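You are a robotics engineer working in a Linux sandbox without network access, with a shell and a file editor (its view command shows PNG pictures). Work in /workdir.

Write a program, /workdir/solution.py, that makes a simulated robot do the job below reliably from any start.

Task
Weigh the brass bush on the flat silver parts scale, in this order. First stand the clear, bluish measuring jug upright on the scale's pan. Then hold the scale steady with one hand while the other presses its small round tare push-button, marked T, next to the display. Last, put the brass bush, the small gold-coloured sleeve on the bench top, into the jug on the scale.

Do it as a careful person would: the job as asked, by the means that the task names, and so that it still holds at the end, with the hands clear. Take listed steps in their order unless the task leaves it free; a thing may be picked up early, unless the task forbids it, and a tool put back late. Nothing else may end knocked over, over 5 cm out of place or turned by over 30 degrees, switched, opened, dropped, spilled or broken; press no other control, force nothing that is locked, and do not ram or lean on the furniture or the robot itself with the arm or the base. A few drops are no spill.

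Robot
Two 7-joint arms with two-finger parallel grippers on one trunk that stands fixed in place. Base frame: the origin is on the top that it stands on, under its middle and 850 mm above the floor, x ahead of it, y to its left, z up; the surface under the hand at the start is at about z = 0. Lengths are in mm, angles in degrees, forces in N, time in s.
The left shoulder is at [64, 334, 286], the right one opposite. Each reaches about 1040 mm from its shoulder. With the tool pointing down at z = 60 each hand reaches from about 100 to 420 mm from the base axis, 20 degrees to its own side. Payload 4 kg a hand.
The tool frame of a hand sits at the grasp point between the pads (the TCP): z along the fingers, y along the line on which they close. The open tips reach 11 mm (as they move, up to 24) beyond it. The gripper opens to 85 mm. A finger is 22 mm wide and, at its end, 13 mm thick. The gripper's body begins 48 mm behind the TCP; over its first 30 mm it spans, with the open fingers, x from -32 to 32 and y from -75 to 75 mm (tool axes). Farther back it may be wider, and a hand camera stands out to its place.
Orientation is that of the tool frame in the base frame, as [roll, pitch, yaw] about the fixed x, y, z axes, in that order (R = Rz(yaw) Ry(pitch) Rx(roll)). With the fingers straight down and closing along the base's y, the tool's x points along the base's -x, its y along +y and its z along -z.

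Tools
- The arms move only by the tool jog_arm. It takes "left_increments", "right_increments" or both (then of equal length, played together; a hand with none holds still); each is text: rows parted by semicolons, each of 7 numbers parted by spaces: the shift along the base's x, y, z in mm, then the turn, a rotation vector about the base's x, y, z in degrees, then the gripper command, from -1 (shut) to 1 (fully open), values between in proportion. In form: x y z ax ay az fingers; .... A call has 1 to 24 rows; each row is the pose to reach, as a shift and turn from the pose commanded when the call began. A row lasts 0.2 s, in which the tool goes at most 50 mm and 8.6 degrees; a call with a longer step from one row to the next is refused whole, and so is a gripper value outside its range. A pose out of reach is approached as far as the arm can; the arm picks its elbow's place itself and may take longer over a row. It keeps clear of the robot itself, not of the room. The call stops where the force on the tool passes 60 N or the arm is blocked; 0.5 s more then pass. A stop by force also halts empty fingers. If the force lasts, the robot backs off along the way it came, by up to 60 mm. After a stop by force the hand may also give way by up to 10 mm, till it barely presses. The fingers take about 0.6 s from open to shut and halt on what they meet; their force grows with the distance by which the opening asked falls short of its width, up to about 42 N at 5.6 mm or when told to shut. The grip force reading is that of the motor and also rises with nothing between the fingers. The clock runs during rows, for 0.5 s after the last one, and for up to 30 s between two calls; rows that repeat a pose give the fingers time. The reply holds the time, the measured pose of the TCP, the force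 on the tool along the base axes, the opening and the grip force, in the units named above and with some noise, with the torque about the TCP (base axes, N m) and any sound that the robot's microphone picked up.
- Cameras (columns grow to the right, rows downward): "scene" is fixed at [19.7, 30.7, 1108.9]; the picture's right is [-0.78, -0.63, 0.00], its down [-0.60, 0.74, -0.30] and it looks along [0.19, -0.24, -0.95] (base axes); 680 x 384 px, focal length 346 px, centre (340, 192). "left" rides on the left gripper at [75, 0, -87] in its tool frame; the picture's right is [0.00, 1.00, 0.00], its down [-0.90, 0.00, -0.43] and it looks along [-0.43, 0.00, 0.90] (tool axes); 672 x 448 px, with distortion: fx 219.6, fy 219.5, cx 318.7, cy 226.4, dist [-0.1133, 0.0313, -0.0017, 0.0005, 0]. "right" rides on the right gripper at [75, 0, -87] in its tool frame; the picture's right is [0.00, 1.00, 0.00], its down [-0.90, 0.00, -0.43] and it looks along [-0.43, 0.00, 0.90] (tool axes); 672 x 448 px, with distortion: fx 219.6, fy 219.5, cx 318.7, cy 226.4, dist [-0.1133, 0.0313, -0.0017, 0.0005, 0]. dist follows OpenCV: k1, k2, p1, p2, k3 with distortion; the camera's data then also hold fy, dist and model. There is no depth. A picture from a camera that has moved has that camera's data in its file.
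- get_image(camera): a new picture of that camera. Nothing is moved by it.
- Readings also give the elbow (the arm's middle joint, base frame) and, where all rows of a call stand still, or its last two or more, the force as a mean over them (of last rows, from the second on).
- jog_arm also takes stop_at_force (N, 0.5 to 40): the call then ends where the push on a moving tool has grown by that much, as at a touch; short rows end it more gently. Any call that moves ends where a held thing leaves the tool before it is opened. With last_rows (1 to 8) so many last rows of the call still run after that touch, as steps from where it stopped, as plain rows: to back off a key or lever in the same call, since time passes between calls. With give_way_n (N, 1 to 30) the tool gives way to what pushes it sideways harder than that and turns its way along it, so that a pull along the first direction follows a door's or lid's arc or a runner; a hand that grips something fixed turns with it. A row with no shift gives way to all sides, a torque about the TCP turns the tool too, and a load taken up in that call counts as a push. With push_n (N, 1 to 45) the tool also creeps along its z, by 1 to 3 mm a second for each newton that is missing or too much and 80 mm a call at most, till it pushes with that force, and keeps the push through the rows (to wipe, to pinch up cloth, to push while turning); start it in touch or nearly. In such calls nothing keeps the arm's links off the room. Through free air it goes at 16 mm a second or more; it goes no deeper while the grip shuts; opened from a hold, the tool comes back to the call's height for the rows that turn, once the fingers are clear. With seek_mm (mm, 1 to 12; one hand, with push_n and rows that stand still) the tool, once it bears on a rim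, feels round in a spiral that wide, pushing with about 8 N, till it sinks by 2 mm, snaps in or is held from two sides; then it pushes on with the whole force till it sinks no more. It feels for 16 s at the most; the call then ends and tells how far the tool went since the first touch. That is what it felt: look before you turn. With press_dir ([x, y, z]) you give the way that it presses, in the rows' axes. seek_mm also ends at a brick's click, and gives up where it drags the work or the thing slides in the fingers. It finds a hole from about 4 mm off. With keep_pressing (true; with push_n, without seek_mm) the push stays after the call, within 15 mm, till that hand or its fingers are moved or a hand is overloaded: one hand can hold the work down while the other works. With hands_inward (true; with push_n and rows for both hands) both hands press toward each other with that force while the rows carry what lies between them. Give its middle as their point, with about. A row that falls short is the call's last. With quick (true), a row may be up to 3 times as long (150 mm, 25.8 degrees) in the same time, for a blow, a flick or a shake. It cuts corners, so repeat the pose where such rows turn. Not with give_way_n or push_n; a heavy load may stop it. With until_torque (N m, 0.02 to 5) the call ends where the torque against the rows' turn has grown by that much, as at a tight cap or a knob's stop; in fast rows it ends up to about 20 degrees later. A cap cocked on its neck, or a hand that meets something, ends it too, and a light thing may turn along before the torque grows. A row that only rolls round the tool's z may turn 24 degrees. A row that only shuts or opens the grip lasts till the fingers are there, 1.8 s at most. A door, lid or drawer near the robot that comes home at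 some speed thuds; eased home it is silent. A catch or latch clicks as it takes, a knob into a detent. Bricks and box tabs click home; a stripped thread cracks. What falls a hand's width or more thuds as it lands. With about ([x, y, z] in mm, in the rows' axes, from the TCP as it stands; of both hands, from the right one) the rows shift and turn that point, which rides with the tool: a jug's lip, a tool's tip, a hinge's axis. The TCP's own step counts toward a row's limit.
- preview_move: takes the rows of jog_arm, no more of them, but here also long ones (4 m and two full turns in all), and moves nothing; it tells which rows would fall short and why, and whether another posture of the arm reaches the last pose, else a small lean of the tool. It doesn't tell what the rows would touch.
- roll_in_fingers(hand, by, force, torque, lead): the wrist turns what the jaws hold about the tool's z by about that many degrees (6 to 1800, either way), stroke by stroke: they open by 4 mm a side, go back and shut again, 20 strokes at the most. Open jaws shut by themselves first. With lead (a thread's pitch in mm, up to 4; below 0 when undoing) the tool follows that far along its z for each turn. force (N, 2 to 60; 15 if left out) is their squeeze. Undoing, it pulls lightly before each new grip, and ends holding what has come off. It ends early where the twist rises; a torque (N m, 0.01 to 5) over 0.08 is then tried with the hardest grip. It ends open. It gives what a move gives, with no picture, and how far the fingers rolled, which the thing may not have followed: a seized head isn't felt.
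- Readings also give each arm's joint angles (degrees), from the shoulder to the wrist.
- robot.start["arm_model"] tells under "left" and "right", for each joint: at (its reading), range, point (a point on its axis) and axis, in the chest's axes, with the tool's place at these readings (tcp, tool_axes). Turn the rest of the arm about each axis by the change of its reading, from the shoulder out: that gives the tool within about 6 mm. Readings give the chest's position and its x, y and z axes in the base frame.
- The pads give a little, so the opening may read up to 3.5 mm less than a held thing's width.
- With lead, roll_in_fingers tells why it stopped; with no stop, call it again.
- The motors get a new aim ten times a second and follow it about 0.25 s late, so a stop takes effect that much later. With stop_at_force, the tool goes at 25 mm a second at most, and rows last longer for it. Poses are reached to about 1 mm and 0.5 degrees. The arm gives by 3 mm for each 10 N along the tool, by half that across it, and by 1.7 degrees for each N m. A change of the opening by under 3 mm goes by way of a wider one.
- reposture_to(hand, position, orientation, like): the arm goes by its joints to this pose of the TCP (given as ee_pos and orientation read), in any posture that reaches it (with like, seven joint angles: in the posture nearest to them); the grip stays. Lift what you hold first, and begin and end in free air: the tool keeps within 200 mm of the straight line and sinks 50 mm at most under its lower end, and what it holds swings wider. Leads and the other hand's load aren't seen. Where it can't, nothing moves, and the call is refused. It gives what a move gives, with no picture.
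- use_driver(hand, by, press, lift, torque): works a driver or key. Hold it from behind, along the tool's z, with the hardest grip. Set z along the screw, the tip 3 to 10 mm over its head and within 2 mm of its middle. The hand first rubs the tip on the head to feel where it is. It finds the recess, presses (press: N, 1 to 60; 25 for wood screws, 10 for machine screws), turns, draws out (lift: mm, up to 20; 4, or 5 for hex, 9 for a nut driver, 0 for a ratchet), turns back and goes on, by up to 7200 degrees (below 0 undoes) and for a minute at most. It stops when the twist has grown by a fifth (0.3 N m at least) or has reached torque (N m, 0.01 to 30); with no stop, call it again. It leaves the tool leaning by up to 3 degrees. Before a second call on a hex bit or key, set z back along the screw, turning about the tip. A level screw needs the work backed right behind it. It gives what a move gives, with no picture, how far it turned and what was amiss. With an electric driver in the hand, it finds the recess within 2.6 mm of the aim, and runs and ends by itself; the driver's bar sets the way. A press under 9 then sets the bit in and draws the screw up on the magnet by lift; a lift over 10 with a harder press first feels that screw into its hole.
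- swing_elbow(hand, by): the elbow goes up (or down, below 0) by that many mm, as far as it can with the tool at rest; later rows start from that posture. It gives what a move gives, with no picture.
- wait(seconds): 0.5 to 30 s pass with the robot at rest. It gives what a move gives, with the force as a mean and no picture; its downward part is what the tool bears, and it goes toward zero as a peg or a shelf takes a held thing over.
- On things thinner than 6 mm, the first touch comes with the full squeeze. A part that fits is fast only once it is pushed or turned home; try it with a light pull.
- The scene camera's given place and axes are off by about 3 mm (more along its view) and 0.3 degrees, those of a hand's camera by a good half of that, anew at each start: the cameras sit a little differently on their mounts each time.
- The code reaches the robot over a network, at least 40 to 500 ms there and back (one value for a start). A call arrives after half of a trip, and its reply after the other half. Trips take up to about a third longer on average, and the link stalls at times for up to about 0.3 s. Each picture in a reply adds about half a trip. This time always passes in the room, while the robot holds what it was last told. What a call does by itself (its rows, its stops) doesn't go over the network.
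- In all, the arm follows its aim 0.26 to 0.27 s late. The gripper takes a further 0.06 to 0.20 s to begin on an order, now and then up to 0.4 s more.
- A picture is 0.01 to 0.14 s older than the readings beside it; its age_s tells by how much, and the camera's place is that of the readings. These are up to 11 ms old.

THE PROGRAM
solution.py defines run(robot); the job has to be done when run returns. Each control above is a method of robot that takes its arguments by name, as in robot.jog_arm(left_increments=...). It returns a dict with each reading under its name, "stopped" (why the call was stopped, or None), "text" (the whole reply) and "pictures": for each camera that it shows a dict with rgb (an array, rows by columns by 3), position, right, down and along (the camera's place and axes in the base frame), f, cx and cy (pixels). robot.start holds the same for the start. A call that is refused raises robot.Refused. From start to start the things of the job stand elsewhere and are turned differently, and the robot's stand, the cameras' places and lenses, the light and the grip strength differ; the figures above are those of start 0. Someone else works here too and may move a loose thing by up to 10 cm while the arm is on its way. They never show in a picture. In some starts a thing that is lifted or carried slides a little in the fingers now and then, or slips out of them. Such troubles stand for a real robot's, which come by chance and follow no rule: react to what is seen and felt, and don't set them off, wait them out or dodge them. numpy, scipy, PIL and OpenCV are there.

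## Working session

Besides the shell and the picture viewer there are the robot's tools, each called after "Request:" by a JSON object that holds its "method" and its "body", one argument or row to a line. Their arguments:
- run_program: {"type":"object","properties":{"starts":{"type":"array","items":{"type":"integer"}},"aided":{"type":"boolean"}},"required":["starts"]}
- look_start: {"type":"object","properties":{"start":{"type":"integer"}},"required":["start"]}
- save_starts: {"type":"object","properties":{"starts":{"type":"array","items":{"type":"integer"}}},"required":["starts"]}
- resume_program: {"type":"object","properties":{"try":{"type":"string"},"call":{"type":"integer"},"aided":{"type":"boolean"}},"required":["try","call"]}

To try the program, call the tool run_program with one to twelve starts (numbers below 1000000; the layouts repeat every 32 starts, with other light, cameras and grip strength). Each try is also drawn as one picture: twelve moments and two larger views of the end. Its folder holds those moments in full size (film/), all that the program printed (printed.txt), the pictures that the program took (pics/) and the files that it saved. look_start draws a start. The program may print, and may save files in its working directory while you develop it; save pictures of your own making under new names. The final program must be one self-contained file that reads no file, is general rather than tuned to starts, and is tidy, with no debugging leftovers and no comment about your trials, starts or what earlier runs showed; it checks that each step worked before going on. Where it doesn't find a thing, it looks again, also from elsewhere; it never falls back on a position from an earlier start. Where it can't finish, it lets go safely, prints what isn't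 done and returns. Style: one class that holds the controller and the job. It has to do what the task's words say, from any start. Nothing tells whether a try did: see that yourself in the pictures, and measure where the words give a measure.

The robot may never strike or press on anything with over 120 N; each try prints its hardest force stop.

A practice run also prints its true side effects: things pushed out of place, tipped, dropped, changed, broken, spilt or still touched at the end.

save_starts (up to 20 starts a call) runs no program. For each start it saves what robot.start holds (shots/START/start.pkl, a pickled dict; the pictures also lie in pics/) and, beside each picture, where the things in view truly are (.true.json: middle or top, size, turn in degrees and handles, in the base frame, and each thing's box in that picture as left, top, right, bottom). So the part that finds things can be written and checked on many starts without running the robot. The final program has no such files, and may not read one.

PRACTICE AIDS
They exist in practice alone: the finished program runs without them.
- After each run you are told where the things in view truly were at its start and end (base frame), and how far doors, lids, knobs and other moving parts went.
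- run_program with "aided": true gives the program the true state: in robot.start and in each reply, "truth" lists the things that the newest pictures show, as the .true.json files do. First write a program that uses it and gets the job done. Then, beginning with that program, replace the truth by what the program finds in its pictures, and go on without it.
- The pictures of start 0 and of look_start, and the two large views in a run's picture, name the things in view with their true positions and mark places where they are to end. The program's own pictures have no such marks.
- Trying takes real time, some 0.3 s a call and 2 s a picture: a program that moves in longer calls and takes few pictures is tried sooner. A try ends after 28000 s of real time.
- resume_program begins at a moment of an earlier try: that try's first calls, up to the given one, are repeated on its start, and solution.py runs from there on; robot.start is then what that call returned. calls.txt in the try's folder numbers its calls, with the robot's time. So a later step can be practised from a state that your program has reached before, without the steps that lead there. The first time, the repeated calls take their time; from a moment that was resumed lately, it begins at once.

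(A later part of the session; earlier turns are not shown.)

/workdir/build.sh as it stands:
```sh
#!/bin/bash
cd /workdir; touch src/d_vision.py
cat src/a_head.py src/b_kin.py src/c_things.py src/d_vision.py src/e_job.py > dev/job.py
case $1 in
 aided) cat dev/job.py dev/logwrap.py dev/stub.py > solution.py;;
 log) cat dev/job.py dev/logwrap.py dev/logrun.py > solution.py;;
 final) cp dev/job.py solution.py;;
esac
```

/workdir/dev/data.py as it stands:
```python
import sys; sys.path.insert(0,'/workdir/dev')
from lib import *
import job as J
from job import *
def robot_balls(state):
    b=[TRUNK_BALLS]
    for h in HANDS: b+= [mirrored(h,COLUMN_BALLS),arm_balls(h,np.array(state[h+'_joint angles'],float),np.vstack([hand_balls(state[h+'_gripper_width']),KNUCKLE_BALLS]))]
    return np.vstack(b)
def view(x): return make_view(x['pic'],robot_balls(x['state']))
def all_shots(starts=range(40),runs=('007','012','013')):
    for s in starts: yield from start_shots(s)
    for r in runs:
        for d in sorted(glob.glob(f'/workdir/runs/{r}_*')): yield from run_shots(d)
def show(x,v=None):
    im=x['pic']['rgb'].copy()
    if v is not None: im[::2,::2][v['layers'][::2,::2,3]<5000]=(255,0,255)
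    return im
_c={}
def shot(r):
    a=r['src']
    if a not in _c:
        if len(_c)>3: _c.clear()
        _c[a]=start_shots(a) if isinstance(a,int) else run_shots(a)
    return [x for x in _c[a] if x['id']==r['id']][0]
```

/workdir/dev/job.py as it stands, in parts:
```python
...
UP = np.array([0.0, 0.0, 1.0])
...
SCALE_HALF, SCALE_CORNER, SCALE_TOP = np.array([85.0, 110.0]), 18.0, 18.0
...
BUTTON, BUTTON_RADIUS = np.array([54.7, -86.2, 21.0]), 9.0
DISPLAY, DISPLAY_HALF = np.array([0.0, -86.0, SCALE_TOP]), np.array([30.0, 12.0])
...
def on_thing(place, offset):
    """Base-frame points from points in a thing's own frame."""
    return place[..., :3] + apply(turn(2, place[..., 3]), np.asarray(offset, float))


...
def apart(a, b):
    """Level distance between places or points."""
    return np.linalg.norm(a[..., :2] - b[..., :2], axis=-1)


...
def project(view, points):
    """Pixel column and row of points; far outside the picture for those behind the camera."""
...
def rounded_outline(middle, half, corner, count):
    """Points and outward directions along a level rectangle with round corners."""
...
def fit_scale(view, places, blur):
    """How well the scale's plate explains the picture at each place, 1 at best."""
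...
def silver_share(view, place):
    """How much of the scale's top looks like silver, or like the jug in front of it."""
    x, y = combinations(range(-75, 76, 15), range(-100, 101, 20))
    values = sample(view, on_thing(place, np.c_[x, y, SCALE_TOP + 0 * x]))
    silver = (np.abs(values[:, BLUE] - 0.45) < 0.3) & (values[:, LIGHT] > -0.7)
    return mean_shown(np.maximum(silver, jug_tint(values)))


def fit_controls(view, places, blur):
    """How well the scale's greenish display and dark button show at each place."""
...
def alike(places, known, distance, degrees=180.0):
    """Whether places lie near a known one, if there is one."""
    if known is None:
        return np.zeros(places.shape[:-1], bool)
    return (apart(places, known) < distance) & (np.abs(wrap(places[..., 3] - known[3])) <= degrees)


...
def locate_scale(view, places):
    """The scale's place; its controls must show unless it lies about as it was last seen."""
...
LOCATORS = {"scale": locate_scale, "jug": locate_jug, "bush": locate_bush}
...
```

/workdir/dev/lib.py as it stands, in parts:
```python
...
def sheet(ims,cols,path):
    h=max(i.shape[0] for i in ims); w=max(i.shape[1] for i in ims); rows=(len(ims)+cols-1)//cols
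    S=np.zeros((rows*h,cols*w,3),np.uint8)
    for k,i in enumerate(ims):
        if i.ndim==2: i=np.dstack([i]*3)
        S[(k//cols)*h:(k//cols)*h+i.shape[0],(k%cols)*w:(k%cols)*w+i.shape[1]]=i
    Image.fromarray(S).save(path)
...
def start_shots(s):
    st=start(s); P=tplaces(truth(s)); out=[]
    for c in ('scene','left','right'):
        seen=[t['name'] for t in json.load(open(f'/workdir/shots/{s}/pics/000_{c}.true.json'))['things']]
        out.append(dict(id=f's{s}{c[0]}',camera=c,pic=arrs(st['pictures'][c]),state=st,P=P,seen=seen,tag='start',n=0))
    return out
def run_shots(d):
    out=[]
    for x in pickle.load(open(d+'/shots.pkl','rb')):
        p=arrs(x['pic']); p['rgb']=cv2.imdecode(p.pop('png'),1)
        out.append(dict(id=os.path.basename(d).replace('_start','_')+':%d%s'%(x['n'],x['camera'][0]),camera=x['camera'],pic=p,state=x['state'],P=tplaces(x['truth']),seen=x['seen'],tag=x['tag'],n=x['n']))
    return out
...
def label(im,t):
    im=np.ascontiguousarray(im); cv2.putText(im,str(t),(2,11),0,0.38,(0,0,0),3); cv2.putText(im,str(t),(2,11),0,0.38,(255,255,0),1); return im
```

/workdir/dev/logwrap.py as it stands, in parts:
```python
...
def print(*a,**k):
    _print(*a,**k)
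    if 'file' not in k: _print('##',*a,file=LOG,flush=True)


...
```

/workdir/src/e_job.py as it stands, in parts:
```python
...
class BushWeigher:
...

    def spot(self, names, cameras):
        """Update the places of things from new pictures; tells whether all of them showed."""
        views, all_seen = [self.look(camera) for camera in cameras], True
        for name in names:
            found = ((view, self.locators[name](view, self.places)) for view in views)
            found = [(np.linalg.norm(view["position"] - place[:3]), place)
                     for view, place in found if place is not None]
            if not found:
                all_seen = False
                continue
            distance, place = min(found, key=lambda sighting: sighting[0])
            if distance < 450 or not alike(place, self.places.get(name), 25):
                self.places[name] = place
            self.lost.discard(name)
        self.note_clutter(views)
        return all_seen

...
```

Request:
{"method": "run_program", "body": {
  "starts": [1047,1079,1061,1064,1066,1068,1070,1073,1078,1081],
  "aided": true
}}

```text
start 1047: the program ran to its end; ended at 238 s after 143 calls; force stops 0; side effects: none; picture: runs/034_start1047/film.png
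truly, at the start (base frame, mm): measuring jug middle [53.0, -205.0, 73.0], turned 0.0 degrees; parts scale pan top [254.0, -6.0, 18.0], turned -79.0 degrees; parts scale middle [236.0, -9.0, 9.0], turned -79.0 degrees; parts scale tare button middle [162.0, -79.0, 19.0], slid to -0.0 (shut 0.0, open 2.0); brass bush middle [166.0, 306.0, 16.0], turned 36.0 degrees; jug top [38.0, -205.0, 4.0], turned 0.0 degrees; spray degreaser trigger middle [607.0, 14.0, 225.0], turned to -0.0 degrees (shut 0.0, open 20.0); rubber stamp middle [480.0, 0.0, 39.0], turned -90.0 degrees; inspection card middle [380.0, 200.0, 1.0], turned -90.0 degrees; steel parts dish middle [410.0, -220.0, 21.0], turned -90.0 degrees; spray degreaser middle [620.0, -20.0, 135.0], turned -70.0 degrees; ten millimetre gauge block middle [490.0, 111.0, 5.0], turned -83.0 degrees; twenty millimetre gauge block middle [490.0, 159.0, 5.0], turned -87.0 degrees
truly, at the end (base frame, mm): measuring jug middle [272.0, -4.0, 91.0], turned 10.0 degrees; parts scale pan top [253.0, -6.0, 18.0], turned -80.0 degrees; parts scale middle [235.0, -9.0, 9.0], turned -80.0 degrees; parts scale tare button middle [161.0, -79.0, 19.0], slid to -0.0 (shut 0.0, open 2.0); brass bush middle [254.0, -12.0, 38.0], turned -69.0 degrees; jug top [257.0, -7.0, 22.0], turned 10.0 degrees; orange blank middle [280.0, 460.0, 69.0], turned 30.0 degrees; lid middle [620.0, -570.0, 210.0], turned -90.0 degrees; green plug gauge middle [470.0, 440.0, 64.0], turned -90.0 degrees; red plug gauge middle [490.0, 340.0, 64.0], turned -90.0 degrees; washer middle [460.0, -418.0, 1.0], turned -90.0 degrees; washer middle [471.0, -384.0, 1.0], turned -90.0 degrees; sponge middle [485.0, -580.0, 16.0]; orange blank middle [280.0,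 720.0, 69.0], turned 70.0 degrees; washer middle [460.0, -350.0, 1.0], turned -90.0 degrees; water bottle middle [620.0, -570.0, 107.0], turned -90.0 degrees
truly, parts that move: parts scale tare button slides from 0 (shut) to 2 (open) mm: -0 at the start, -0 to 1.6 on the way, -0 at the end; spray degreaser trigger turns from 0 (shut) to 20 (open) degrees: -0 at the start, -0 to -0 on the way, -0 at the end; left bench drawer slides from 0 (shut) to 380 (open) mm: 0 at the start, 0 to 0 on the way, 0 at the end
Setback: the jug slipped out of the left hand.
rear hold
Setback: the bush slipped out of the right hand.
Setback: the bush slipped out of the right hand.
Setback: the bush slipped out of the right hand.
Done.

start 1079: the program ran to its end; ended at 168 s after 95 calls; force stops 0; side effects: none; picture: runs/034_start1079/film.png
truly, at the start (base frame, mm): measuring jug middle [53.0, -205.0, 73.0], turned 0.0 degrees; parts scale pan top [254.0, -6.0, 18.0], turned -79.0 degrees; parts scale middle [236.0, -9.0, 9.0], turned -79.0 degrees; parts scale tare button middle [162.0, -79.0, 19.0], slid to -0.0 (shut 0.0, open 2.0); brass bush middle [166.0, 306.0, 16.0], turned 36.0 degrees; jug top [38.0, -205.0, 4.0], turned 0.0 degrees; spray degreaser trigger middle [607.0, 14.0, 225.0], turned to -0.0 degrees (shut 0.0, open 20.0); spray degreaser middle [620.0, -20.0, 135.0], turned -70.0 degrees; rubber stamp middle [480.0, 0.0, 39.0], turned -90.0 degrees; ten millimetre gauge block middle [490.0, 111.0, 5.0], turned -83.0 degrees; steel parts dish middle [410.0, -220.0, 21.0], turned -90.0 degrees; twenty millimetre gauge block middle [490.0, 159.0, 5.0], turned -87.0 degrees; thirty millimetre gauge block middle [490.0, 207.0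, 5.0], turned -91.0 degrees; washer middle [460.0, -350.0, 1.0], turned -90.0 degrees; inspection card middle [380.0, 200.0, 1.0], turned -90.0 degrees; steel setting ring middle [600.0, 180.0, 11.0], turned -90.0 degrees
truly, at the end (base frame, mm): measuring jug middle [267.0, -4.0, 91.0], turned 21.0 degrees; parts scale pan top [254.0, -6.0, 18.0], turned -79.0 degrees; parts scale middle [236.0, -9.0, 9.0], turned -79.0 degrees; parts scale tare button middle [162.0, -79.0, 19.0], slid to -0.0 (shut 0.0, open 2.0); brass bush middle [251.0, -11.0, 38.0], turned -33.0 degrees; jug top [254.0, -9.0, 22.0], turned 21.0 degrees; orange blank middle [280.0, 460.0, 69.0], turned 30.0 degrees; lid middle [620.0, -570.0, 210.0], turned -90.0 degrees; green plug gauge middle [470.0, 440.0, 64.0], turned -90.0 degrees; red plug gauge middle [490.0, 340.0, 64.0], turned -90.0 degrees; washer middle [460.0, -418.0, 1.0], turned -90.0 degrees; washer middle [471.0, -384.0, 1.0], turned -90.0 degrees; sponge middle [485.0, -580.0, 16.0]; orange blank middle [280.0, 720.0, 69.0], turned 70.0 degrees; washer middle [460.0, -350.0, 1.0], turned -90.0 degrees; water bottle middle [620.0, -570.0, 107.0], turned -90.0 degrees
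truly, parts that move: parts scale tare button slides from 0 (shut) to 2 (open) mm: -0 at the start, -0 to 1.5 on the way, -0 at the end; spray degreaser trigger turns from 0 (shut) to 20 (open) degrees: -0 at the start, -0 to -0 on the way, -0 at the end; right bench drawer slides from 0 (shut) to 380 (open) mm: 0 at the start, 0 to 0 on the way, 0 at the end; left bench drawer slides from 0 (shut) to 380 (open) mm: 0 at the start, 0 to 0 on the way, 0 at the end
12 MOVED measuring jug [53.0, -205.0, 73.0] [130.0, -181.0, 73.0] 2.0
Setback: the jug is not where it was seen before.
rear hold
Done.

start 1061: the program ran to its end; ended at 171 s after 90 calls; force stops 0; side effects: none; picture: runs/034_start1061/film.png
truly, at the start (base frame, mm): measuring jug middle [177.0, -61.0, 73.0], turned 26.0 degrees; parts scale pan top [267.0, 135.0, 18.0], turned -90.0 degrees; parts scale middle [249.0, 135.0, 9.0], turned -90.0 degrees; parts scale tare button middle [163.0, 80.0, 19.0], slid to -0.0 (shut 0.0, open 2.0); brass bush middle [404.0, 177.0, 16.0], turned -88.0 degrees; jug top [164.0, -67.0, 4.0], turned 26.0 degrees; spray degreaser trigger middle [657.0, 114.0, 225.0], turned to -0.0 degrees (shut 0.0, open 20.0); steel parts dish middle [460.0, -120.0, 21.0], turned -90.0 degrees; inspection card middle [430.0, 300.0, 1.0], turned -90.0 degrees; spray degreaser middle [670.0, 80.0, 135.0], turned -70.0 degrees; nut middle [615.0, -92.0, 18.0], turned -121.0 degrees; orange blank middle [330.0, 560.0, 69.0], turned 30.0 degrees; rubber stamp middle [530.0, 100.0, 39.0], turned -90.0 degrees; wing nut middle [634.0, -68.0, 24.0], turned -157.0 degrees; washer middle [622.0, -123.0, 15.0], turned 128.0 degrees; bolt middle [648.0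, -98.0, 23.0], turned 90.0 degrees
truly, at the end (base frame, mm): measuring jug middle [277.0, 135.0, 91.0], turned -2.0 degrees; parts scale pan top [267.0, 135.0, 18.0], turned -90.0 degrees; parts scale middle [249.0, 135.0, 9.0], turned -90.0 degrees; parts scale tare button middle [163.0, 80.0, 19.0], slid to -0.0 (shut 0.0, open 2.0); brass bush middle [260.0, 134.0, 38.0], turned -67.0 degrees; jug top [262.0, 136.0, 22.0], turned -2.0 degrees; orange blank middle [330.0, 560.0, 69.0], turned 30.0 degrees; microfibre cloth middle [342.0, -542.0, 3.0]; green plug gauge middle [520.0, 540.0, 64.0], turned -90.0 degrees; red plug gauge middle [540.0, 440.0, 64.0], turned -90.0 degrees; sponge middle [535.0, -480.0, 16.0]; inspection card middle [430.0, 300.0, 1.0], turned -90.0 degrees; aluminium slug middle [550.0, -600.0, 30.0], turned -90.0 degrees; water bottle middle [670.0, -470.0, 107.0], turned -90.0 degrees
truly, parts that move: parts scale tare button slides from 0 (shut) to 2 (open) mm: -0 at the start, -0 to 1.7 on the way, -0 at the end; spray degreaser trigger turns from 0 (shut) to 20 (open) degrees: -0 at the start, -0 to -0 on the way, -0 at the end; right bench drawer slides from 0 (shut) to 380 (open) mm: 0 at the start, 0 to 0 on the way, 0 at the end
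Done.

start 1064: the program ran to its end; ended at 166 s after 94 calls; force stops 0; side effects: none; picture: runs/034_start1064/film.png
truly, at the start (base frame, mm): measuring jug middle [195.0, -590.0, 73.0], turned 35.0 degrees; parts scale pan top [137.0, -155.0, 18.0], turned -92.0 degrees; parts scale middle [119.0, -154.0, 9.0], turned -92.0 degrees; parts scale tare button middle [31.0, -206.0, 19.0], slid to -0.0 (shut 0.0, open 2.0); brass bush middle [291.0, -29.0, 16.0], turned 78.0 degrees; jug top [183.0, -598.0, 4.0], turned 35.0 degrees; spray degreaser trigger middle [607.0, -186.0, 225.0], turned to -0.0 degrees (shut 0.0, open 20.0); inspection card middle [380.0, 0.0, 1.0], turned -90.0 degrees; rubber stamp middle [480.0, -200.0, 39.0], turned -90.0 degrees; ten millimetre gauge block middle [490.0, -89.0, 5.0], turned -83.0 degrees; twenty millimetre gauge block middle [490.0, -41.0, 5.0], turned -87.0 degrees; thirty millimetre gauge block middle [490.0, 7.0, 5.0], turned -91.0 degrees; spray degreaser middle [620.0, -220.0, 135.0], turned -70.0 degrees; fifty millimetre gauge block middle [490.0, 55.0, 5.0], turned -95.0 degrees; red plug gauge middle [490.0, 140.0, 64.0], turned -90.0 degrees; steel setting ring middle [600.0, -20.0, 11.0], turned -90.0 degrees
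truly, at the end (base frame, mm): measuring jug middle [140.0, -144.0, 91.0], turned 86.0 degrees; parts scale pan top [137.0, -155.0, 18.0], turned -92.0 degrees; parts scale middle [119.0, -154.0, 9.0], turned -92.0 degrees; parts scale tare button middle [31.0, -206.0, 19.0], slid to -0.0 (shut 0.0, open 2.0); brass bush middle [139.0, -163.0, 38.0], turned 81.0 degrees; jug top [139.0, -159.0, 22.0], turned 86.0 degrees; orange blank middle [280.0, 520.0, 69.0], turned 70.0 degrees; orange blank middle [472.0, 532.0, 73.0], turned -10.0 degrees; orange blank middle [280.0, 260.0, 69.0], turned 30.0 degrees; steel parts dish middle [410.0, -420.0, 21.0], turned -90.0 degrees; spray degreaser trigger middle [607.0, -186.0, 225.0], turned to -0.0 degrees (shut 0.0, open 20.0); orange blank middle [600.0, 535.0, 73.0], turned -90.0 degrees; orange blank middle [605.0, 405.0, 73.0], turned -50.0 degrees; washer middle [460.0, -550.0, 1.0], turned -90.0 degrees; washer middle [471.0, -584.0, 1.0], turned -90.0 degrees; grey parts tray middle [540.0, 470.0, 18.0], turned -89.0 degrees
truly, parts that move: parts scale tare button slides from 0 (shut) to 2 (open) mm: -0 at the start, -0 to 1.5 on the way, -0 at the end; spray degreaser trigger turns from 0 (shut) to 20 (open) degrees: -0 at the start, -0 to -0 on the way, -0 at the end
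8 MOVED measuring jug [195.0, -590.0, 73.0] [151.0, -550.0, 73.0] -1.0
Setback: the jug is not where it was seen before.
rear hold
Done.

start 1066: the program ran to its end; ended at 171 s after 102 calls; force stops 0; side effects: none; picture: runs/034_start1066/film.png
truly, at the start (base frame, mm): measuring jug middle [244.0, -67.0, 73.0], turned -134.0 degrees; parts scale pan top [267.0, 135.0, 18.0], turned -90.0 degrees; parts scale middle [249.0, 135.0, 9.0], turned -90.0 degrees; parts scale tare button middle [163.0, 80.0, 19.0], slid to -0.0 (shut 0.0, open 2.0); brass bush middle [102.0, 239.0, 16.0], turned -175.0 degrees; jug top [254.0, -56.0, 4.0], turned -134.0 degrees; spray degreaser trigger middle [657.0, 114.0, 225.0], turned to -0.0 degrees (shut 0.0, open 20.0); orange blank middle [330.0, 560.0, 69.0], turned 30.0 degrees; steel parts dish middle [460.0, -120.0, 21.0], turned -90.0 degrees; spray degreaser middle [670.0, 80.0, 135.0], turned -70.0 degrees; red plug gauge middle [540.0, 440.0, 64.0], turned -90.0 degrees; green plug gauge middle [520.0, 540.0, 64.0], turned -90.0 degrees; rubber stamp middle [530.0, 100.0, 39.0], turned -90.0 degrees; nut middle [615.0, -92.0, 18.0], turned -121.0 degrees; wing nut middle [634.0, -68.0, 24.0], turned -157.0 degrees; washer middle [622.0, -123.0, 15.0], turned 128.0 degrees
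truly, at the end (base frame, mm): measuring jug middle [273.0, 123.0, 91.0], turned -58.0 degrees; parts scale pan top [267.0, 135.0, 18.0], turned -90.0 degrees; parts scale middle [249.0, 135.0, 9.0], turned -90.0 degrees; parts scale tare button middle [163.0, 80.0, 19.0], slid to -0.0 (shut 0.0, open 2.0); brass bush middle [262.0, 140.0, 38.0], turned -171.0 degrees; jug top [265.0, 136.0, 22.0], turned -58.0 degrees; orange blank middle [330.0, 560.0, 69.0], turned 30.0 degrees; lid middle [670.0, -470.0, 210.0], turned -90.0 degrees; microfibre cloth middle [342.0, -542.0, 3.0]; green plug gauge middle [520.0, 540.0, 64.0], turned -90.0 degrees; red plug gauge middle [540.0, 440.0, 64.0], turned -90.0 degrees; sponge middle [535.0, -480.0, 16.0]; inspection card middle [430.0, 300.0, 1.0], turned -90.0 degrees; aluminium slug middle [550.0, -600.0, 30.0], turned -90.0 degrees; water bottle middle [670.0, -470.0, 107.0], turned -90.0 degrees
truly, parts that move: parts scale tare button slides from 0 (shut) to 2 (open) mm: -0 at the start, -0 to 1.5 on the way, -0 at the end; spray degreaser trigger turns from 0 (shut) to 20 (open) degrees: -0 at the start, -0 to -0 on the way, -0 at the end
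rear hold
63 MOVED brass bush [102.0, 239.0, 16.0] [55.0, 173.0, 16.0] 4.0
Setback: the bush is not where it was seen before.
Done.

start 1068: the program ran to its end; ended at 141 s after 80 calls; force stops 0; side effects: none; picture: runs/034_start1068/film.png
truly, at the start (base frame, mm): measuring jug middle [181.0, 144.0, 73.0], turned -68.0 degrees; parts scale pan top [398.0, 175.0, 18.0], turned -164.0 degrees; parts scale middle [393.0, 192.0, 9.0], turned -164.0 degrees; parts scale tare button middle [317.0, 260.0, 19.0], slid to -0.0 (shut 0.0, open 2.0); brass bush middle [545.0, 71.0, 16.0], turned 28.0 degrees; jug top [176.0, 158.0, 4.0], turned -68.0 degrees; spray degreaser trigger middle [414.0, -308.0, 225.0], turned to -0.0 degrees (shut 0.0, open 20.0)
truly, at the end (base frame, mm): measuring jug middle [403.0, 156.0, 91.0], turned -79.0 degrees; parts scale pan top [398.0, 175.0, 18.0], turned -164.0 degrees; parts scale middle [393.0, 192.0, 9.0], turned -164.0 degrees; parts scale tare button middle [317.0, 260.0, 19.0], slid to -0.0 (shut 0.0, open 2.0); brass bush middle [401.0, 172.0, 38.0], turned 34.0 degrees; jug top [400.0, 170.0, 22.0], turned -79.0 degrees; spray degreaser trigger middle [414.0, -308.0, 225.0], turned to -0.0 degrees (shut 0.0, open 20.0); spray degreaser middle [380.0, -320.0, 135.0], turned -160.0 degrees; nut middle [232.0, -316.0, 18.0], turned -174.0 degrees; washer middle [208.0, -335.0, 15.0], turned -165.0 degrees; nut middle [192.0, -322.0, 23.0], turned 141.0 degrees; wing nut middle [232.0, -284.0, 24.0], turned 113.0 degrees; nut middle [177.0, -328.0, 18.0], turned -83.0 degrees; bolt middle [202.0, -298.0, 23.0], turned 0.0 degrees; steel parts dish middle [200.0, -300.0, 21.0], turned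 180.0 degrees; nut middle [208.0, -265.0, 18.0], turned 149.0 degrees
truly, parts that move: parts scale tare button slides from 0 (shut) to 2 (open) mm: -0 at the start, -0 to 1.5 on the way, -0 at the end; spray degreaser trigger turns from 0 (shut) to 20 (open) degrees: -0 at the start, -0 to -0 on the way, -0 at the end; right bench drawer slides from 0 (shut) to 380 (open) mm: 0 at the start, 0 to 0 on the way, 0 at the end
Done.

start 1070: the program ran to its end; ended at 228 s after 106 calls; force stops 0; side effects: none; picture: runs/034_start1070/film.png
truly, at the start (base frame, mm): measuring jug middle [159.0, 184.0, 73.0], turned 86.0 degrees; parts scale pan top [171.0, -159.0, 18.0], turned 102.0 degrees; parts scale middle [189.0, -155.0, 9.0], turned 102.0 degrees; parts scale tare button middle [262.0, -84.0, 19.0], slid to -0.0 (shut 0.0, open 2.0); brass bush middle [328.0, -364.0, 16.0], turned -14.0 degrees; jug top [158.0, 169.0, 4.0], turned 86.0 degrees
truly, at the end (base frame, mm): measuring jug middle [159.0, -169.0, 91.0], turned 155.0 degrees; parts scale pan top [171.0, -159.0, 18.0], turned 102.0 degrees; parts scale middle [189.0, -155.0, 9.0], turned 102.0 degrees; parts scale tare button middle [262.0, -84.0, 19.0], slid to -0.0 (shut 0.0, open 2.0); brass bush middle [172.0, -184.0, 38.0], turned 90.0 degrees; jug top [172.0, -175.0, 22.0], turned 155.0 degrees
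truly, parts that move: parts scale tare button slides from 0 (shut) to 2 (open) mm: -0 at the start, -0 to 1.7 on the way, -0 at the end; right bench drawer slides from 0 (shut) to 380 (open) mm: 0 at the start, 0 to 0 on the way, 0 at the end; left bench drawer slides from 0 (shut) to 380 (open) mm: 0 at the start, 0 to 0 on the way, 0 at the end
11 MOVED measuring jug [159.0, 184.0, 73.0] [200.0, 152.0, 73.0] -1.0
Setback: the jug is not where it was seen before.
41 MOVED measuring jug [156.0, -155.0, 91.0] [160.0, -168.0, 91.0] 0.0
Done.

start 1073: the program ran to its end; ended at 180 s after 91 calls; force stops 0; side effects: none; picture: runs/034_start1073/film.png
truly, at the start (base frame, mm): measuring jug middle [224.0, 258.0, 73.0], turned -154.0 degrees; parts scale pan top [218.0, -128.0, 18.0], turned 133.0 degrees; parts scale middle [231.0, -116.0, 9.0], turned 133.0 degrees; parts scale tare button middle [257.0, -17.0, 19.0], slid to -0.0 (shut 0.0, open 2.0); brass bush middle [0.0, -230.0, 16.0], turned -101.0 degrees; jug top [237.0, 264.0, 4.0], turned -154.0 degrees
truly, at the end (base frame, mm): measuring jug middle [205.0, -135.0, 91.0], turned -138.0 degrees; parts scale pan top [218.0, -128.0, 18.0], turned 133.0 degrees; parts scale middle [231.0, -116.0, 9.0], turned 133.0 degrees; parts scale tare button middle [257.0, -17.0, 19.0], slid to -0.0 (shut 0.0, open 2.0); brass bush middle [216.0, -121.0, 38.0], turned -119.0 degrees; jug top [216.0, -125.0, 22.0], turned -138.0 degrees
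truly, parts that move: parts scale tare button slides from 0 (shut) to 2 (open) mm: -0 at the start, -0 to 1.5 on the way, -0 at the end; right bench drawer slides from 0 (shut) to 380 (open) mm: 0 at the start, 0 to 0 on the way, 0 at the end
Done.

start 1078: the program ran to its end; ended at 144 s after 85 calls; force stops 0; side effects: none; picture: runs/034_start1078/film.png
truly, at the start (base frame, mm): measuring jug middle [193.0, -25.0, 73.0], turned -132.0 degrees; parts scale pan top [269.0, -501.0, 18.0], turned 81.0 degrees; parts scale middle [287.0, -504.0, 9.0], turned 81.0 degrees; parts scale tare button middle [381.0, -463.0, 19.0], slid to -0.0 (shut 0.0, open 2.0); brass bush middle [249.0, -715.0, 16.0], turned -91.0 degrees; jug top [203.0, -14.0, 4.0], turned -132.0 degrees
truly, at the end (base frame, mm): measuring jug middle [251.0, -508.0, 91.0], turned -156.0 degrees; parts scale pan top [269.0, -501.0, 18.0], turned 81.0 degrees; parts scale middle [287.0, -504.0, 9.0], turned 81.0 degrees; parts scale tare button middle [381.0, -463.0, 19.0], slid to -0.0 (shut 0.0, open 2.0); brass bush middle [265.0, -493.0, 38.0], turned -68.0 degrees; jug top [264.0, -502.0, 22.0], turned -156.0 degrees
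truly, parts that move: parts scale tare button slides from 0 (shut) to 2 (open) mm: -0 at the start, -0 to 1.4 on the way, -0 at the end; right bench drawer slides from 0 (shut) to 380 (open) mm: 0 at the start, 0 to 0 on the way, 0 at the end; left bench drawer slides from 0 (shut) to 380 (open) mm: 0 at the start, 0 to 0 on the way, 0 at the end
Done.

start 1081: the program ran to its end; ended at 173 s after 87 calls; force stops 0; side effects: none; picture: runs/034_start1081/film.png
truly, at the start (base frame, mm): measuring jug middle [224.0, -38.0, 73.0], turned 42.0 degrees; parts scale pan top [161.0, -570.0, 18.0], turned 89.0 degrees; parts scale middle [179.0, -570.0, 9.0], turned 89.0 degrees; parts scale tare button middle [266.0, -516.0, 19.0], slid to -0.0 (shut 0.0, open 2.0); brass bush middle [259.0, -428.0, 16.0], turned -57.0 degrees; jug top [213.0, -48.0, 4.0], turned 42.0 degrees
truly, at the end (base frame, mm): measuring jug middle [162.0, -588.0, 91.0], turned -89.0 degrees; parts scale middle [179.0, -570.0, 9.0], turned 89.0 degrees; parts scale tare button middle [266.0, -516.0, 19.0], slid to -0.0 (shut 0.0, open 2.0); brass bush middle [164.0, -572.0, 38.0], turned -28.0 degrees
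truly, parts that move: parts scale tare button slides from 0 (shut) to 2 (open) mm: -0 at the start, -0 to 1.4 on the way, -0 at the end; left bench drawer slides from 0 (shut) to 380 (open) mm: 0 at the start, 0 to 0 on the way, 0 at the end
Done.
```

```bash
cd /workdir && for d in runs/034_*; do echo -n "$d: "; grep MIND $d/log.txt | sed 's/   MIND//' | tr '\n' '|'; echo; done; awk '/^30 /,/^62 /' runs/034_start1070/log.txt | cut -c1-170; echo; awk '/^14 /,/^30 /' runs/034_start1047/log.txt | cut -c1-170
```

```text
runs/034_start1047:  1 pics, shift 0 yaw 0| 1 pics, shift 2 yaw 3| 1 pics, shift 7 yaw -3|
runs/034_start1061:  1 pics, shift 4 yaw 0| 1 pics, shift 3 yaw -3| 1 pics, shift 8 yaw 3|
runs/034_start1064:  1 pics, shift 6 yaw 3| 1 pics, shift 6 yaw -3| 1 pics, shift 6 yaw 0|
runs/034_start1066:  1 pics, shift 2 yaw 0| 1 pics, shift 3 yaw 0| 1 pics, shift 1 yaw -3| 3 pics, shift 0 yaw 0|
runs/034_start1068:  1 pics, shift 2 yaw -3| 1 pics, shift 1 yaw 0| 1 pics, shift 5 yaw 6|
runs/034_start1070:  1 pics, shift 2 yaw -3| 1 pics, shift 8 yaw 0| 3 pics, shift 0 yaw 0|
runs/034_start1073:  1 pics, shift 0 yaw 0| 3 pics, shift 0 yaw 0| 1 pics, shift 2 yaw 0|
runs/034_start1078:  1 pics, shift 3 yaw -3| 1 pics, shift 4 yaw 0| 1 pics, shift 0 yaw 0|
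runs/034_start1079:  1 pics, shift 1 yaw -6| 1 pics, shift 5 yaw -3| 1 pics, shift 2 yaw 0|
runs/034_start1081:  1 pics, shift 7 yaw 0| 1 pics, shift 5 yaw 0| 1 pics, shift 5 yaw -3|
30 pic right
   spot ['scale'] ['right'] False {'scale': [-255, -405, 0, 347]} lost []
31 pic scene
32 pic left
   spot ['scale'] ['scene', 'left'] True {'scale': [194, -153, 0, 101]} lost []
33 t70 rep r [-155 -243 185] q [103 4 -51 130 -1 49 20] dq=4 F [0 -1 -1] w 2.7  
      truth measuring jug [-172.0, -291.0, 105.0] 139.0 1
34 t74 rep r [-62 -173 185] q [85 -1 -38 133 -4 51 59] dq=8 F [1 0 -1] w 2.7  
      truth measuring jug [-73.0, -223.0, 105.0] 146.0 1
35 t76 rep r [47 -128 185] q [70 0 -24 133 0 52 92] dq=9 F [0 0 -2] w 2.7  
      truth measuring jug [40.0, -179.0, 105.0] 151.0 1
36 t79 rep r [165 -100 186] q [64 6 -4 127 3 52 121] dq=4 F [0 0 -1] w 2.7  
      truth measuring jug [163.0, -152.0, 106.0] 157.0 1
37 pic right
   spot ['scale'] ['right'] True {'scale': [187, -156, 0, 102]} lost []
38 t81 jog r [158 -104 184] q [65 5 -5 128 3 51 120] F [0 -1 -2] w 2.7  
      truth measuring jug [157.0, -155.0, 105.0] 158.0 1
39 t84 jog r [158 -103 171] q [64 7 -5 129 4 48 119] F [-1 0 0] w 2.7 touch 
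      truth measuring jug [156.0, -155.0, 91.0] 158.0 1
40 pic right
   spot ['scale'] ['right'] True {'scale': [188, -156, 0, 101]} lost []
41 t87 jog r [158 -103 171] q [65 6 -5 129 4 48 119] F [0 0 0] w 32.6  
      truth measuring jug [160.0, -168.0, 91.0] 158.0 0
## 41 MOVED measuring jug [156.0, -155.0, 91.0] [160.0, -168.0, 91.0] 0.0
42 t88 jog r [159 -104 223] q [64 1 -6 123 3 59 120] F [0 0 0] w 32.6  
43 pic scene
44 pic left
45 pic right
   spot ['scale', 'jug', 'bush'] ['scene', 'left', 'right'] False {'scale': [187, -156, 0, 102], 'jug': [173, -176, 18, 156], 'bush': [328, -367, 0, 0]} lost []
46 t99 jog l [346 462 397] q [-18 0 7 90 0 90 143] F [-1 -1 0] w 0.0  
47 t100 jog r [159 -104 222] q [64 1 -6 123 3 59 120] F [0 0 0] w 0.0  
48 t103 rep l [399 178 347] q [8 10 4 92 -23 84 128] dq=2 F [0 0 0] w 0.0  
49 t105 rep l [267 -78 327] q [36 20 0 94 -45 77 112] dq=4 F [0 0 0] w 0.0  
50 pic left
   spot ['jug'] ['left'] True {'jug': [172, -178, 18, 159]} lost []
   MIND 1 pics, shift 2 yaw -3
51 t109 rep l [266 -78 78] q [33 45 -4 110 -59 50 146] dq=3 F [0 -1 1] w 0.0  
52 t111 rep r [159 -103 329] q [63 -6 -6 108 2 81 122] dq=0 F [-1 0 -1] w 0.0  
53 t120 rep r [303 -181 328] q [20 9 5 97 -16 93 -36] dq=3 F [0 0 0] w 0.0  
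54 pic right
   spot ['jug'] ['right'] True {'jug': [179, -173, 18, 159]} lost []
   MIND 1 pics, shift 8 yaw 0
55 t125 rep r [285 -198 76] q [13 31 0 124 -20 46 -20] dq=0 F [0 0 0] w 0.0  
56 pic right
   spot ['scale'] ['right'] True {'scale': [192, -156, 0, 101]} lost []
57 t128 jog r [290 -200 56] q [12 35 0 124 -21 43 -18] F [-1 0 0] w 0.0  
58 t131 jog r [289 -198 44] q [13 36 0 124 -22 40 -18] F [1 0 0] w 0.0 touch 
59 t134 jog r [289 -198 44] q [13 36 0 124 -22 40 -18] F [0 0 9] w 0.0  
60 pic left
   spot ['scale'] ['left'] True {'scale': [188, -158, 0, 101]} lost []
61 t137 jog l [268 -80 53] q [32 48 -5 110 -60 48 149] F [1 1 0] w 0.0  
62 t141 jog l [268 -81 43] q [32 50 -5 109 -61 47 150] F [0 0 2] w 0.0 touch {'heard': 'click'}

14 pic left
   spot ['jug'] ['left'] True {'jug': [39, -206, 0, 0]} lost []
15 t28 jog l [37 -148 134] q [92 31 -2 99 2 45 86] F [0 -1 0] w 5.2  
16 t30 jog l [36 -147 186] q [91 27 -3 96 2 53 86] F [0 -1 -1] w 0.0  
## Setback: the jug slipped out of the left hand.
17 t30 jog l [36 -147 186] q [91 27 -3 96 2 54 86] F [1 0 0] w 0.0 STOP stopped in row 1 (left hand): the held thing left the tool; the commanded pose is now the  
18 t31 jog l [36 -147 207] q [91 25 -3 94 2 57 86] F [0 -1 0] w 0.0  
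19 pic scene
20 pic left
21 pic right
   spot ['scale', 'jug', 'bush'] ['scene', 'left', 'right'] True {'scale': [235, -12, 0, 281], 'jug': [36, -205, 0, 0], 'bush': [167, 302, 0, 0]} lost []
22 t36 jog l [36 -147 207] q [91 25 -3 94 2 57 86] F [0 1 1] w 47.7  
23 t38 rep r [345 -462 397] q [1 -1 25 91 0 90 143] dq=25 F [0 0 0] w 85.2  
24 t39 rep l [36 -148 207] q [91 25 -3 93 2 57 86] dq=3 F [0 1 0] w 47.7  
25 pic left
   spot ['jug'] ['left'] True {'jug': [36, -206, 0, 0]} lost []
26 t41 jog l [37 -149 185] q [90 27 -3 95 2 54 85] F [0 0 0] w 47.7  
27 pic left
   spot ['jug'] ['left'] True {'jug': [36, -205, 0, 0]} lost []
28 t45 jog l [36 -147 132] q [90 31 -4 100 3 45 84] F [0 -1 0] w 47.7  
29 pic left
   spot ['jug'] ['left'] True {'jug': [37, -205, 0, 0]} lost []
30 t47 jog l [36 -148 132] q [90 31 -4 100 3 45 84] F [-1 0 0] w 5.0  
```

```bash
cd /workdir && awk '/^1 /,/^31 /' runs/034_start1070/log.txt | cut -c1-190; cd dev; export OMP_NUM_THREADS=1 OPENBLAS_NUM_THREADS=1; python3 - <<'E'
from data import *
S=run_shots('/workdir/runs/034_start1070')
ims=[]
for x in S:
    if x['n']<=32:
        v=view(x); p=locate_scale(v,{})
        if p is None: print(x['id'],None); continue
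        print(x['id'],p.round(),'fit %.2f controls %.2f silver %.2f'%(fit_scale(v,p[None],3)[0],fit_controls(v,p[None],2)[0],silver_share(v,p)))
        if apart(p,np.array([189,-155]))>50:
            im=show(x,v); pts,_=rounded_outline(SCALE_TOP*UP,SCALE_HALF,SCALE_CORNER,48)
            for u in J.project(v,np.vstack([on_thing(p,pts),on_thing(p,DISPLAY),on_thing(p,BUTTON)])): cv2.circle(im,tuple(int(a) for a in u),2,(0,255,0),-1)
            ims+=[label(im,x['id']),x['pic']['rgb']]
if ims: sheet(ims,2,'b.png')
E
```

```text
1 pic scene
2 pic left
3 pic right
   spot ['scale', 'jug', 'bush'] ['scene', 'left', 'right'] True {'scale': [186, -157, 0, 102], 'jug': [164, 171, 0, 87], 'bush': [328, -367, 0, 0]} lost []
4 t7 jog r [369 -275 372] q [119 -33 68 96 31 97 129] F [0 0 0] w 48.4  
5 t10 rep l [516 292 402] q [2 20 -5 64 3 96 143] dq=0 F [0 0 0] w 85.1  
6 t12 rep l [346 462 397] q [-18 0 7 90 0 90 144] dq=7 F [-1 1 -1] w 85.1  
7 t16 rep r [294 -38 487] q [101 2 40 75 14 95 87] dq=5 F [1 0 1] w 48.4  
8 t19 rep r [215 197 317] q [71 37 -2 53 -2 94 44] dq=1 F [0 0 0] w 48.4  
9 t21 rep r [215 196 206] q [70 39 -3 69 -1 75 45] dq=2 F [0 0 0] w 48.4  
10 pic right
   spot ['jug'] ['right'] True {'jug': [156, 170, 0, 84]} lost []
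11 t24 jog r [207 196 185] q [71 40 -3 72 -1 72 44] F [0 0 0] w 48.4  
      truth measuring jug [200.0, 152.0, 73.0] 85.0 0
## 11 MOVED measuring jug [159.0, 184.0, 73.0] [200.0, 152.0, 73.0] -1.0
12 pic right
   spot ['jug'] ['right'] True {'jug': [198, 140, 0, 87]} lost []
## Setback: the jug is not where it was seen before.
13 t26 jog r [207 196 209] q [71 39 -3 69 -1 75 44] F [0 0 1] w 48.4  
14 pic scene
15 pic left
16 pic right
   spot ['scale', 'jug', 'bush'] ['scene', 'left', 'right'] True {'scale': [-255, -405, 0, 347], 'jug': [198, 138, 0, 87], 'bush': [328, -367, 0, 0]} lost []
17 t34 rep r [248 164 207] q [66 37 -3 74 -1 73 49] dq=3 F [1 0 0] w 48.4  
18 pic right
   spot ['jug'] ['right'] True {'jug': [197, 138, 0, 84]} lost []
19 t37 jog r [249 164 185] q [66 38 -3 76 -1 70 49] F [0 -1 0] w 48.4  
20 pic right
   spot ['jug'] ['right'] True {'jug': [197, 138, 0, 84]} lost []
21 t41 jog r [247 164 133] q [66 41 -3 80 -1 63 50] F [0 -1 0] w 48.4  
22 pic right
   spot ['jug'] ['right'] True {'jug': [198, 138, 0, 84]} lost []
23 t44 jog r [247 164 133] q [66 41 -3 80 -1 63 50] F [0 -1 -1] w 3.5  
24 t45 jog r [248 165 185] q [66 38 -3 75 -1 70 49] F [0 0 -2] w 3.5  
      truth measuring jug [199.0, 154.0, 125.0] 83.0 0
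25 t49 rep r [170 87 445] q [69 20 -7 57 -1 107 42] dq=2 F [0 -1 -2] w 3.5  
      truth measuring jug [121.0, 75.0, 385.0] 83.0 1
26 t53 rep r [80 -215 454] q [72 -29 25 104 -17 106 -2] dq=3 F [0 -1 -2] w 3.5  
      truth measuring jug [28.0, -165.0, 413.0] 22.0 24
27 t56 rep r [-75 -172 446] q [90 -15 -18 93 -12 102 -3] dq=1 F [0 0 -1] w 3.5  
      truth measuring jug [-128.0, -177.0, 382.0] 75.0 3
28 t59 rep r [-239 -333 445] q [113 -2 -60 82 -6 98 -6] dq=1 F [0 1 -2] w 2.7  
      truth measuring jug [-262.0, -378.0, 372.0] 134.0 0
29 t62 rep r [-239 -332 185] q [128 15 -56 122 11 48 -23] dq=0 F [0 0 -2] w 2.7  
      truth measuring jug [-261.0, -378.0, 108.0] 134.0 0
30 pic right
   spot ['scale'] ['right'] False {'scale': [-255, -405, 0, 347]} lost []
31 pic scene
034_1070:1s [ 194. -153.    0.  101.] fit 0.85 controls 0.67 silver 1.00
034_1070:2l None
034_1070:3r [ 186. -157.    0.  102.] fit 0.82 controls 0.34 silver 1.00
034_1070:10r [-255. -404.    0.  348.] fit 0.69 controls 0.41 silver 0.70
034_1070:12r [-253. -401.    0.  348.] fit 0.72 controls 0.32 silver 0.74
034_1070:14s None
034_1070:15l None
034_1070:16r [-255. -405.    0.  347.] fit 0.71 controls 0.41 silver 0.73
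034_1070:18r [-256. -402.    0.  344.] fit 0.60 controls 0.41 silver 0.72
034_1070:20r None
034_1070:22r None
034_1070:30r None
034_1070:31s [ 194. -153.    0.  101.] fit 0.85 controls 0.66 silver 1.00
034_1070:32l None
```

View /workdir/dev/b.png

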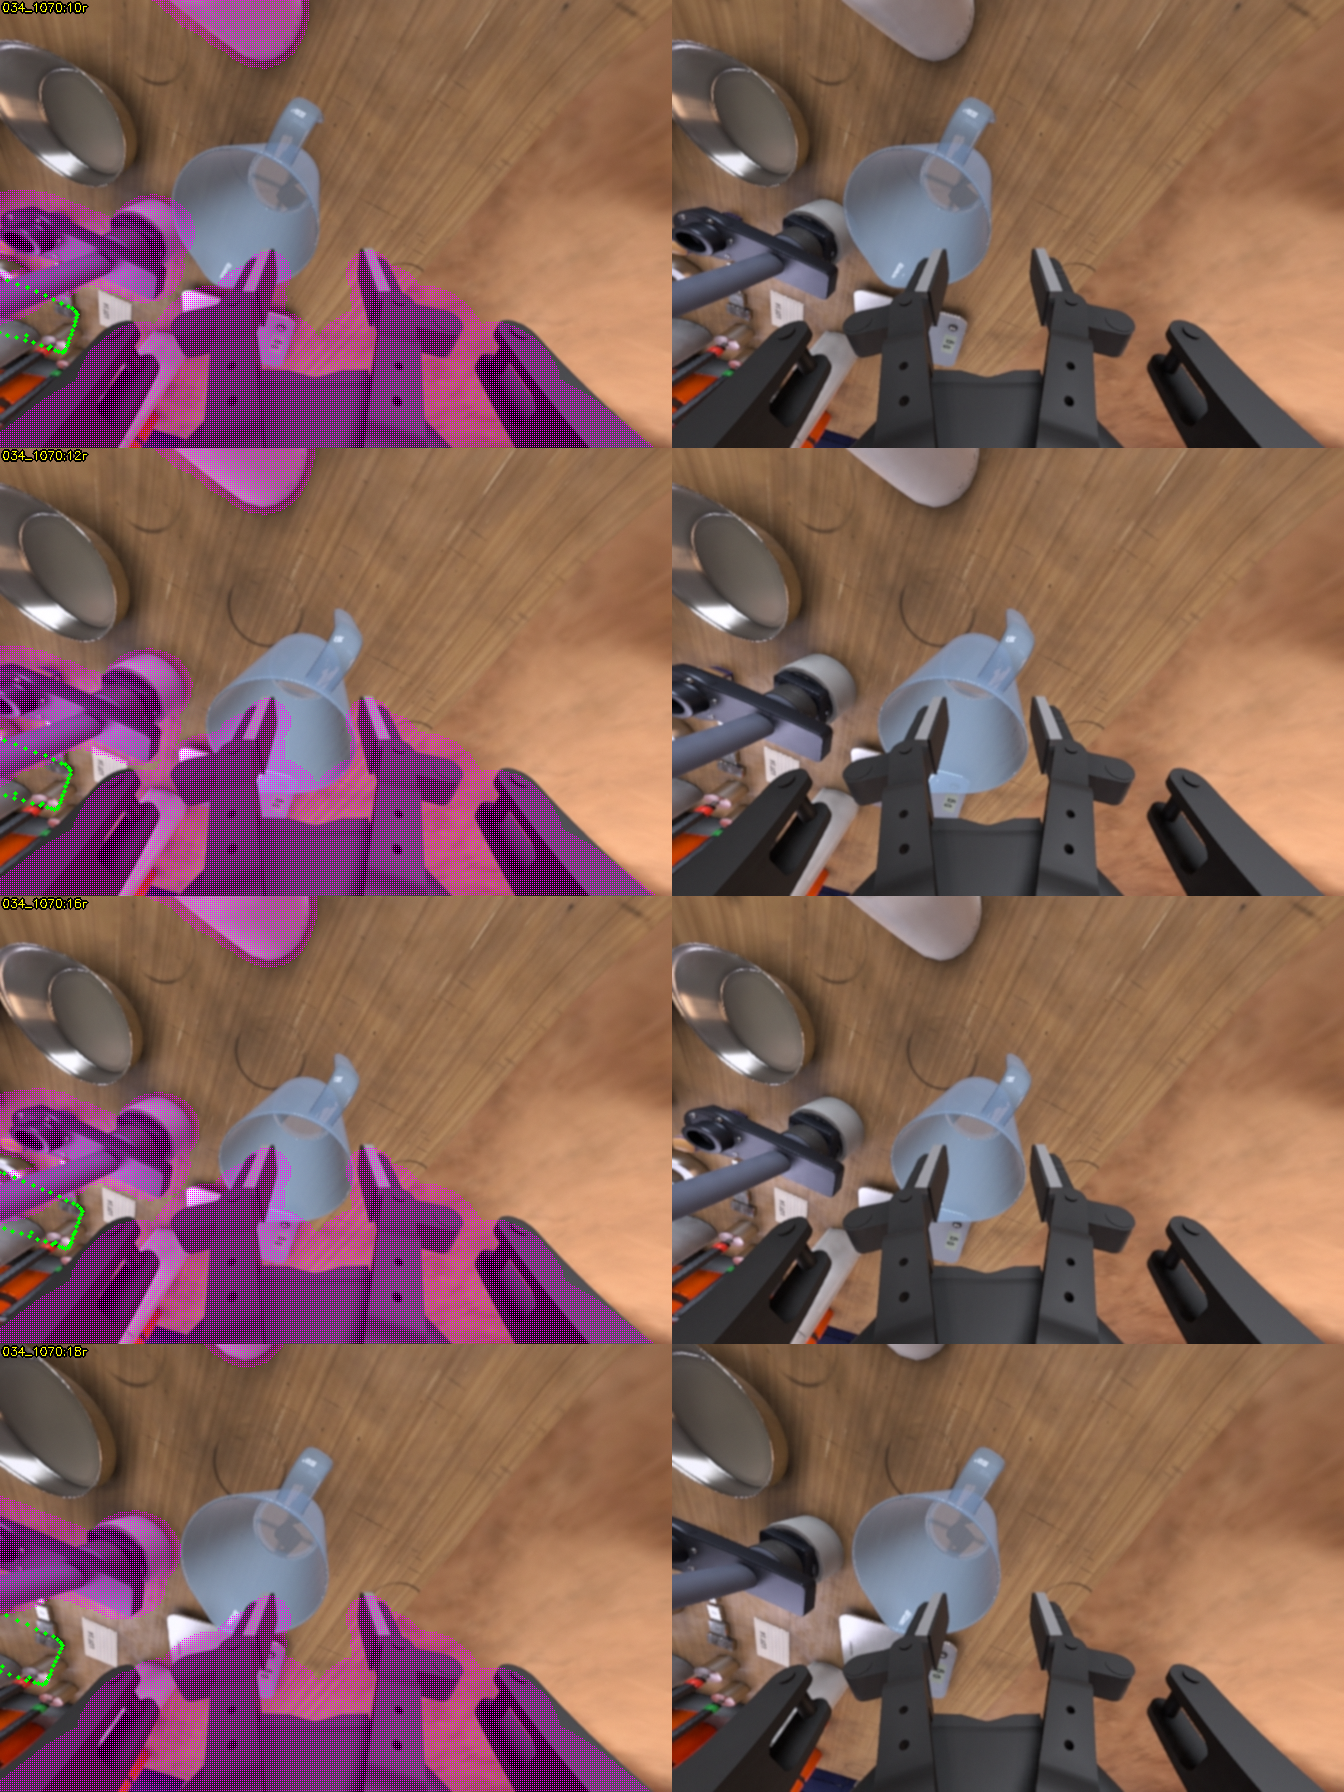

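```bash
cd /workdir && python3 - <<'E'
def sub(f,a,b):
    s=open(f).read(); assert s.count(a)==1,(f,a); open(f,'w').write(s.replace(a,b))
sub('src/e_job.py','''    def spot(self, names, cameras):
''','''    def is_credible(self, name, place, eye):
        """A sighting far from a thing's last place counts only if it is lost and the view is steep."""
        return (alike(place, self.places.get(name), 150)
                or name in self.lost and apart(place, eye) < 1.8 * eye[2])

    def spot(self, names, cameras):
''')
sub('src/e_job.py','''            found = ((view, self.locators[name](view, self.places)) for view in views)
            found = [(np.linalg.norm(view["position"] - place[:3]), place)
                     for view, place in found if place is not None]
''','''            found = ((view["position"], self.locators[name](view, self.places)) for view in views)
            found = [(np.linalg.norm(eye - place[:3]), place) for eye, place in found
                     if place is not None and self.is_credible(name, place, eye)]
''')
E
./build.sh log; cd dev; cat > ev3.py <<'E'
"""no-prior false positives and prior-shifted detection; ev3.py OUT RUNGLOB..."""
from data import *
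out=[]
for a in sys.argv[2:]:
    srcs=[int(a[1:])] if a[0]=='s' else sorted(glob.glob('/workdir/runs/'+a))
    for d in srcs:
        for x in (start_shots(d) if isinstance(d,int) else run_shots(d)):
            v=view(x); P=x['P']; eye=v['position']
            for n,f in LOCATORS.items():
                p=f(v,{'scale':P['scale']} if n!='scale' and 'scale' in P else {})
                if p is not None and n in P:
                    out.append(dict(src=d,id=x['id'],name=n,err=float(apart(p,P[n])),ratio=float(apart(p,eye)/eye[2]),p=p,true=P[n],tag=x['tag']))
            pickle.dump(out,open(sys.argv[1],'wb'))
E
export OMP_NUM_THREADS=1 OPENBLAS_NUM_THREADS=1
(timeout 560 python3 ev3.py e1.pkl '034_*' > e1.log 2>&1 &) ; timeout 560 python3 ev3.py e2.pkl $(for i in $(seq 0 39); do echo s$i; done) '026_*' > e2.log 2>&1; sleep 5; cat e1.log e2.log; pgrep -f ev3.py
```

```text
7290
7293
```

```bash
cd /workdir/dev; while pgrep -f "python3 ev3.py" >/dev/null; do sleep 5; done; cat > rep3.py <<'E'
import pickle,sys,numpy as np,collections
R=sum((pickle.load(open(f,'rb')) for f in sys.argv[1:]),[])
for n in ('scale','jug','bush'):
    r=[x for x in R if x['name']==n]; ok=[x for x in r if x['err']<25]
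    print(n,len(r),'true',len(ok),'ratio>1.8:',sum(x['ratio']>1.8 for x in ok),'| false:',[(x['id'],round(x['err']),round(x['ratio'],1)) for x in r if x['err']>=25])
    S=collections.defaultdict(list)
    for x in ok:
        if x['tag']=='start': S[x['src']].append(x['ratio'])
    print('   starts seen',len(S),'only slanting:',[s for s in S if min(S[s])>1.8])
print(len({x['src'] for x in R}),'sources')
E
python3 rep3.py e1.pkl e2.pkl
```

```text
scale 313 true 309 ratio>1.8: 13 | false: [('034_1070:10r', 509, 2.7), ('034_1070:12r', 506, 2.9), ('034_1070:16r', 510, 2.7), ('034_1070:18r', 509, 2.7)]
   starts seen 40 only slanting: []
jug 194 true 194 ratio>1.8: 0 | false: []
   starts seen 39 only slanting: []
bush 296 true 296 ratio>1.8: 18 | false: []
   starts seen 40 only slanting: []
51 sources
```

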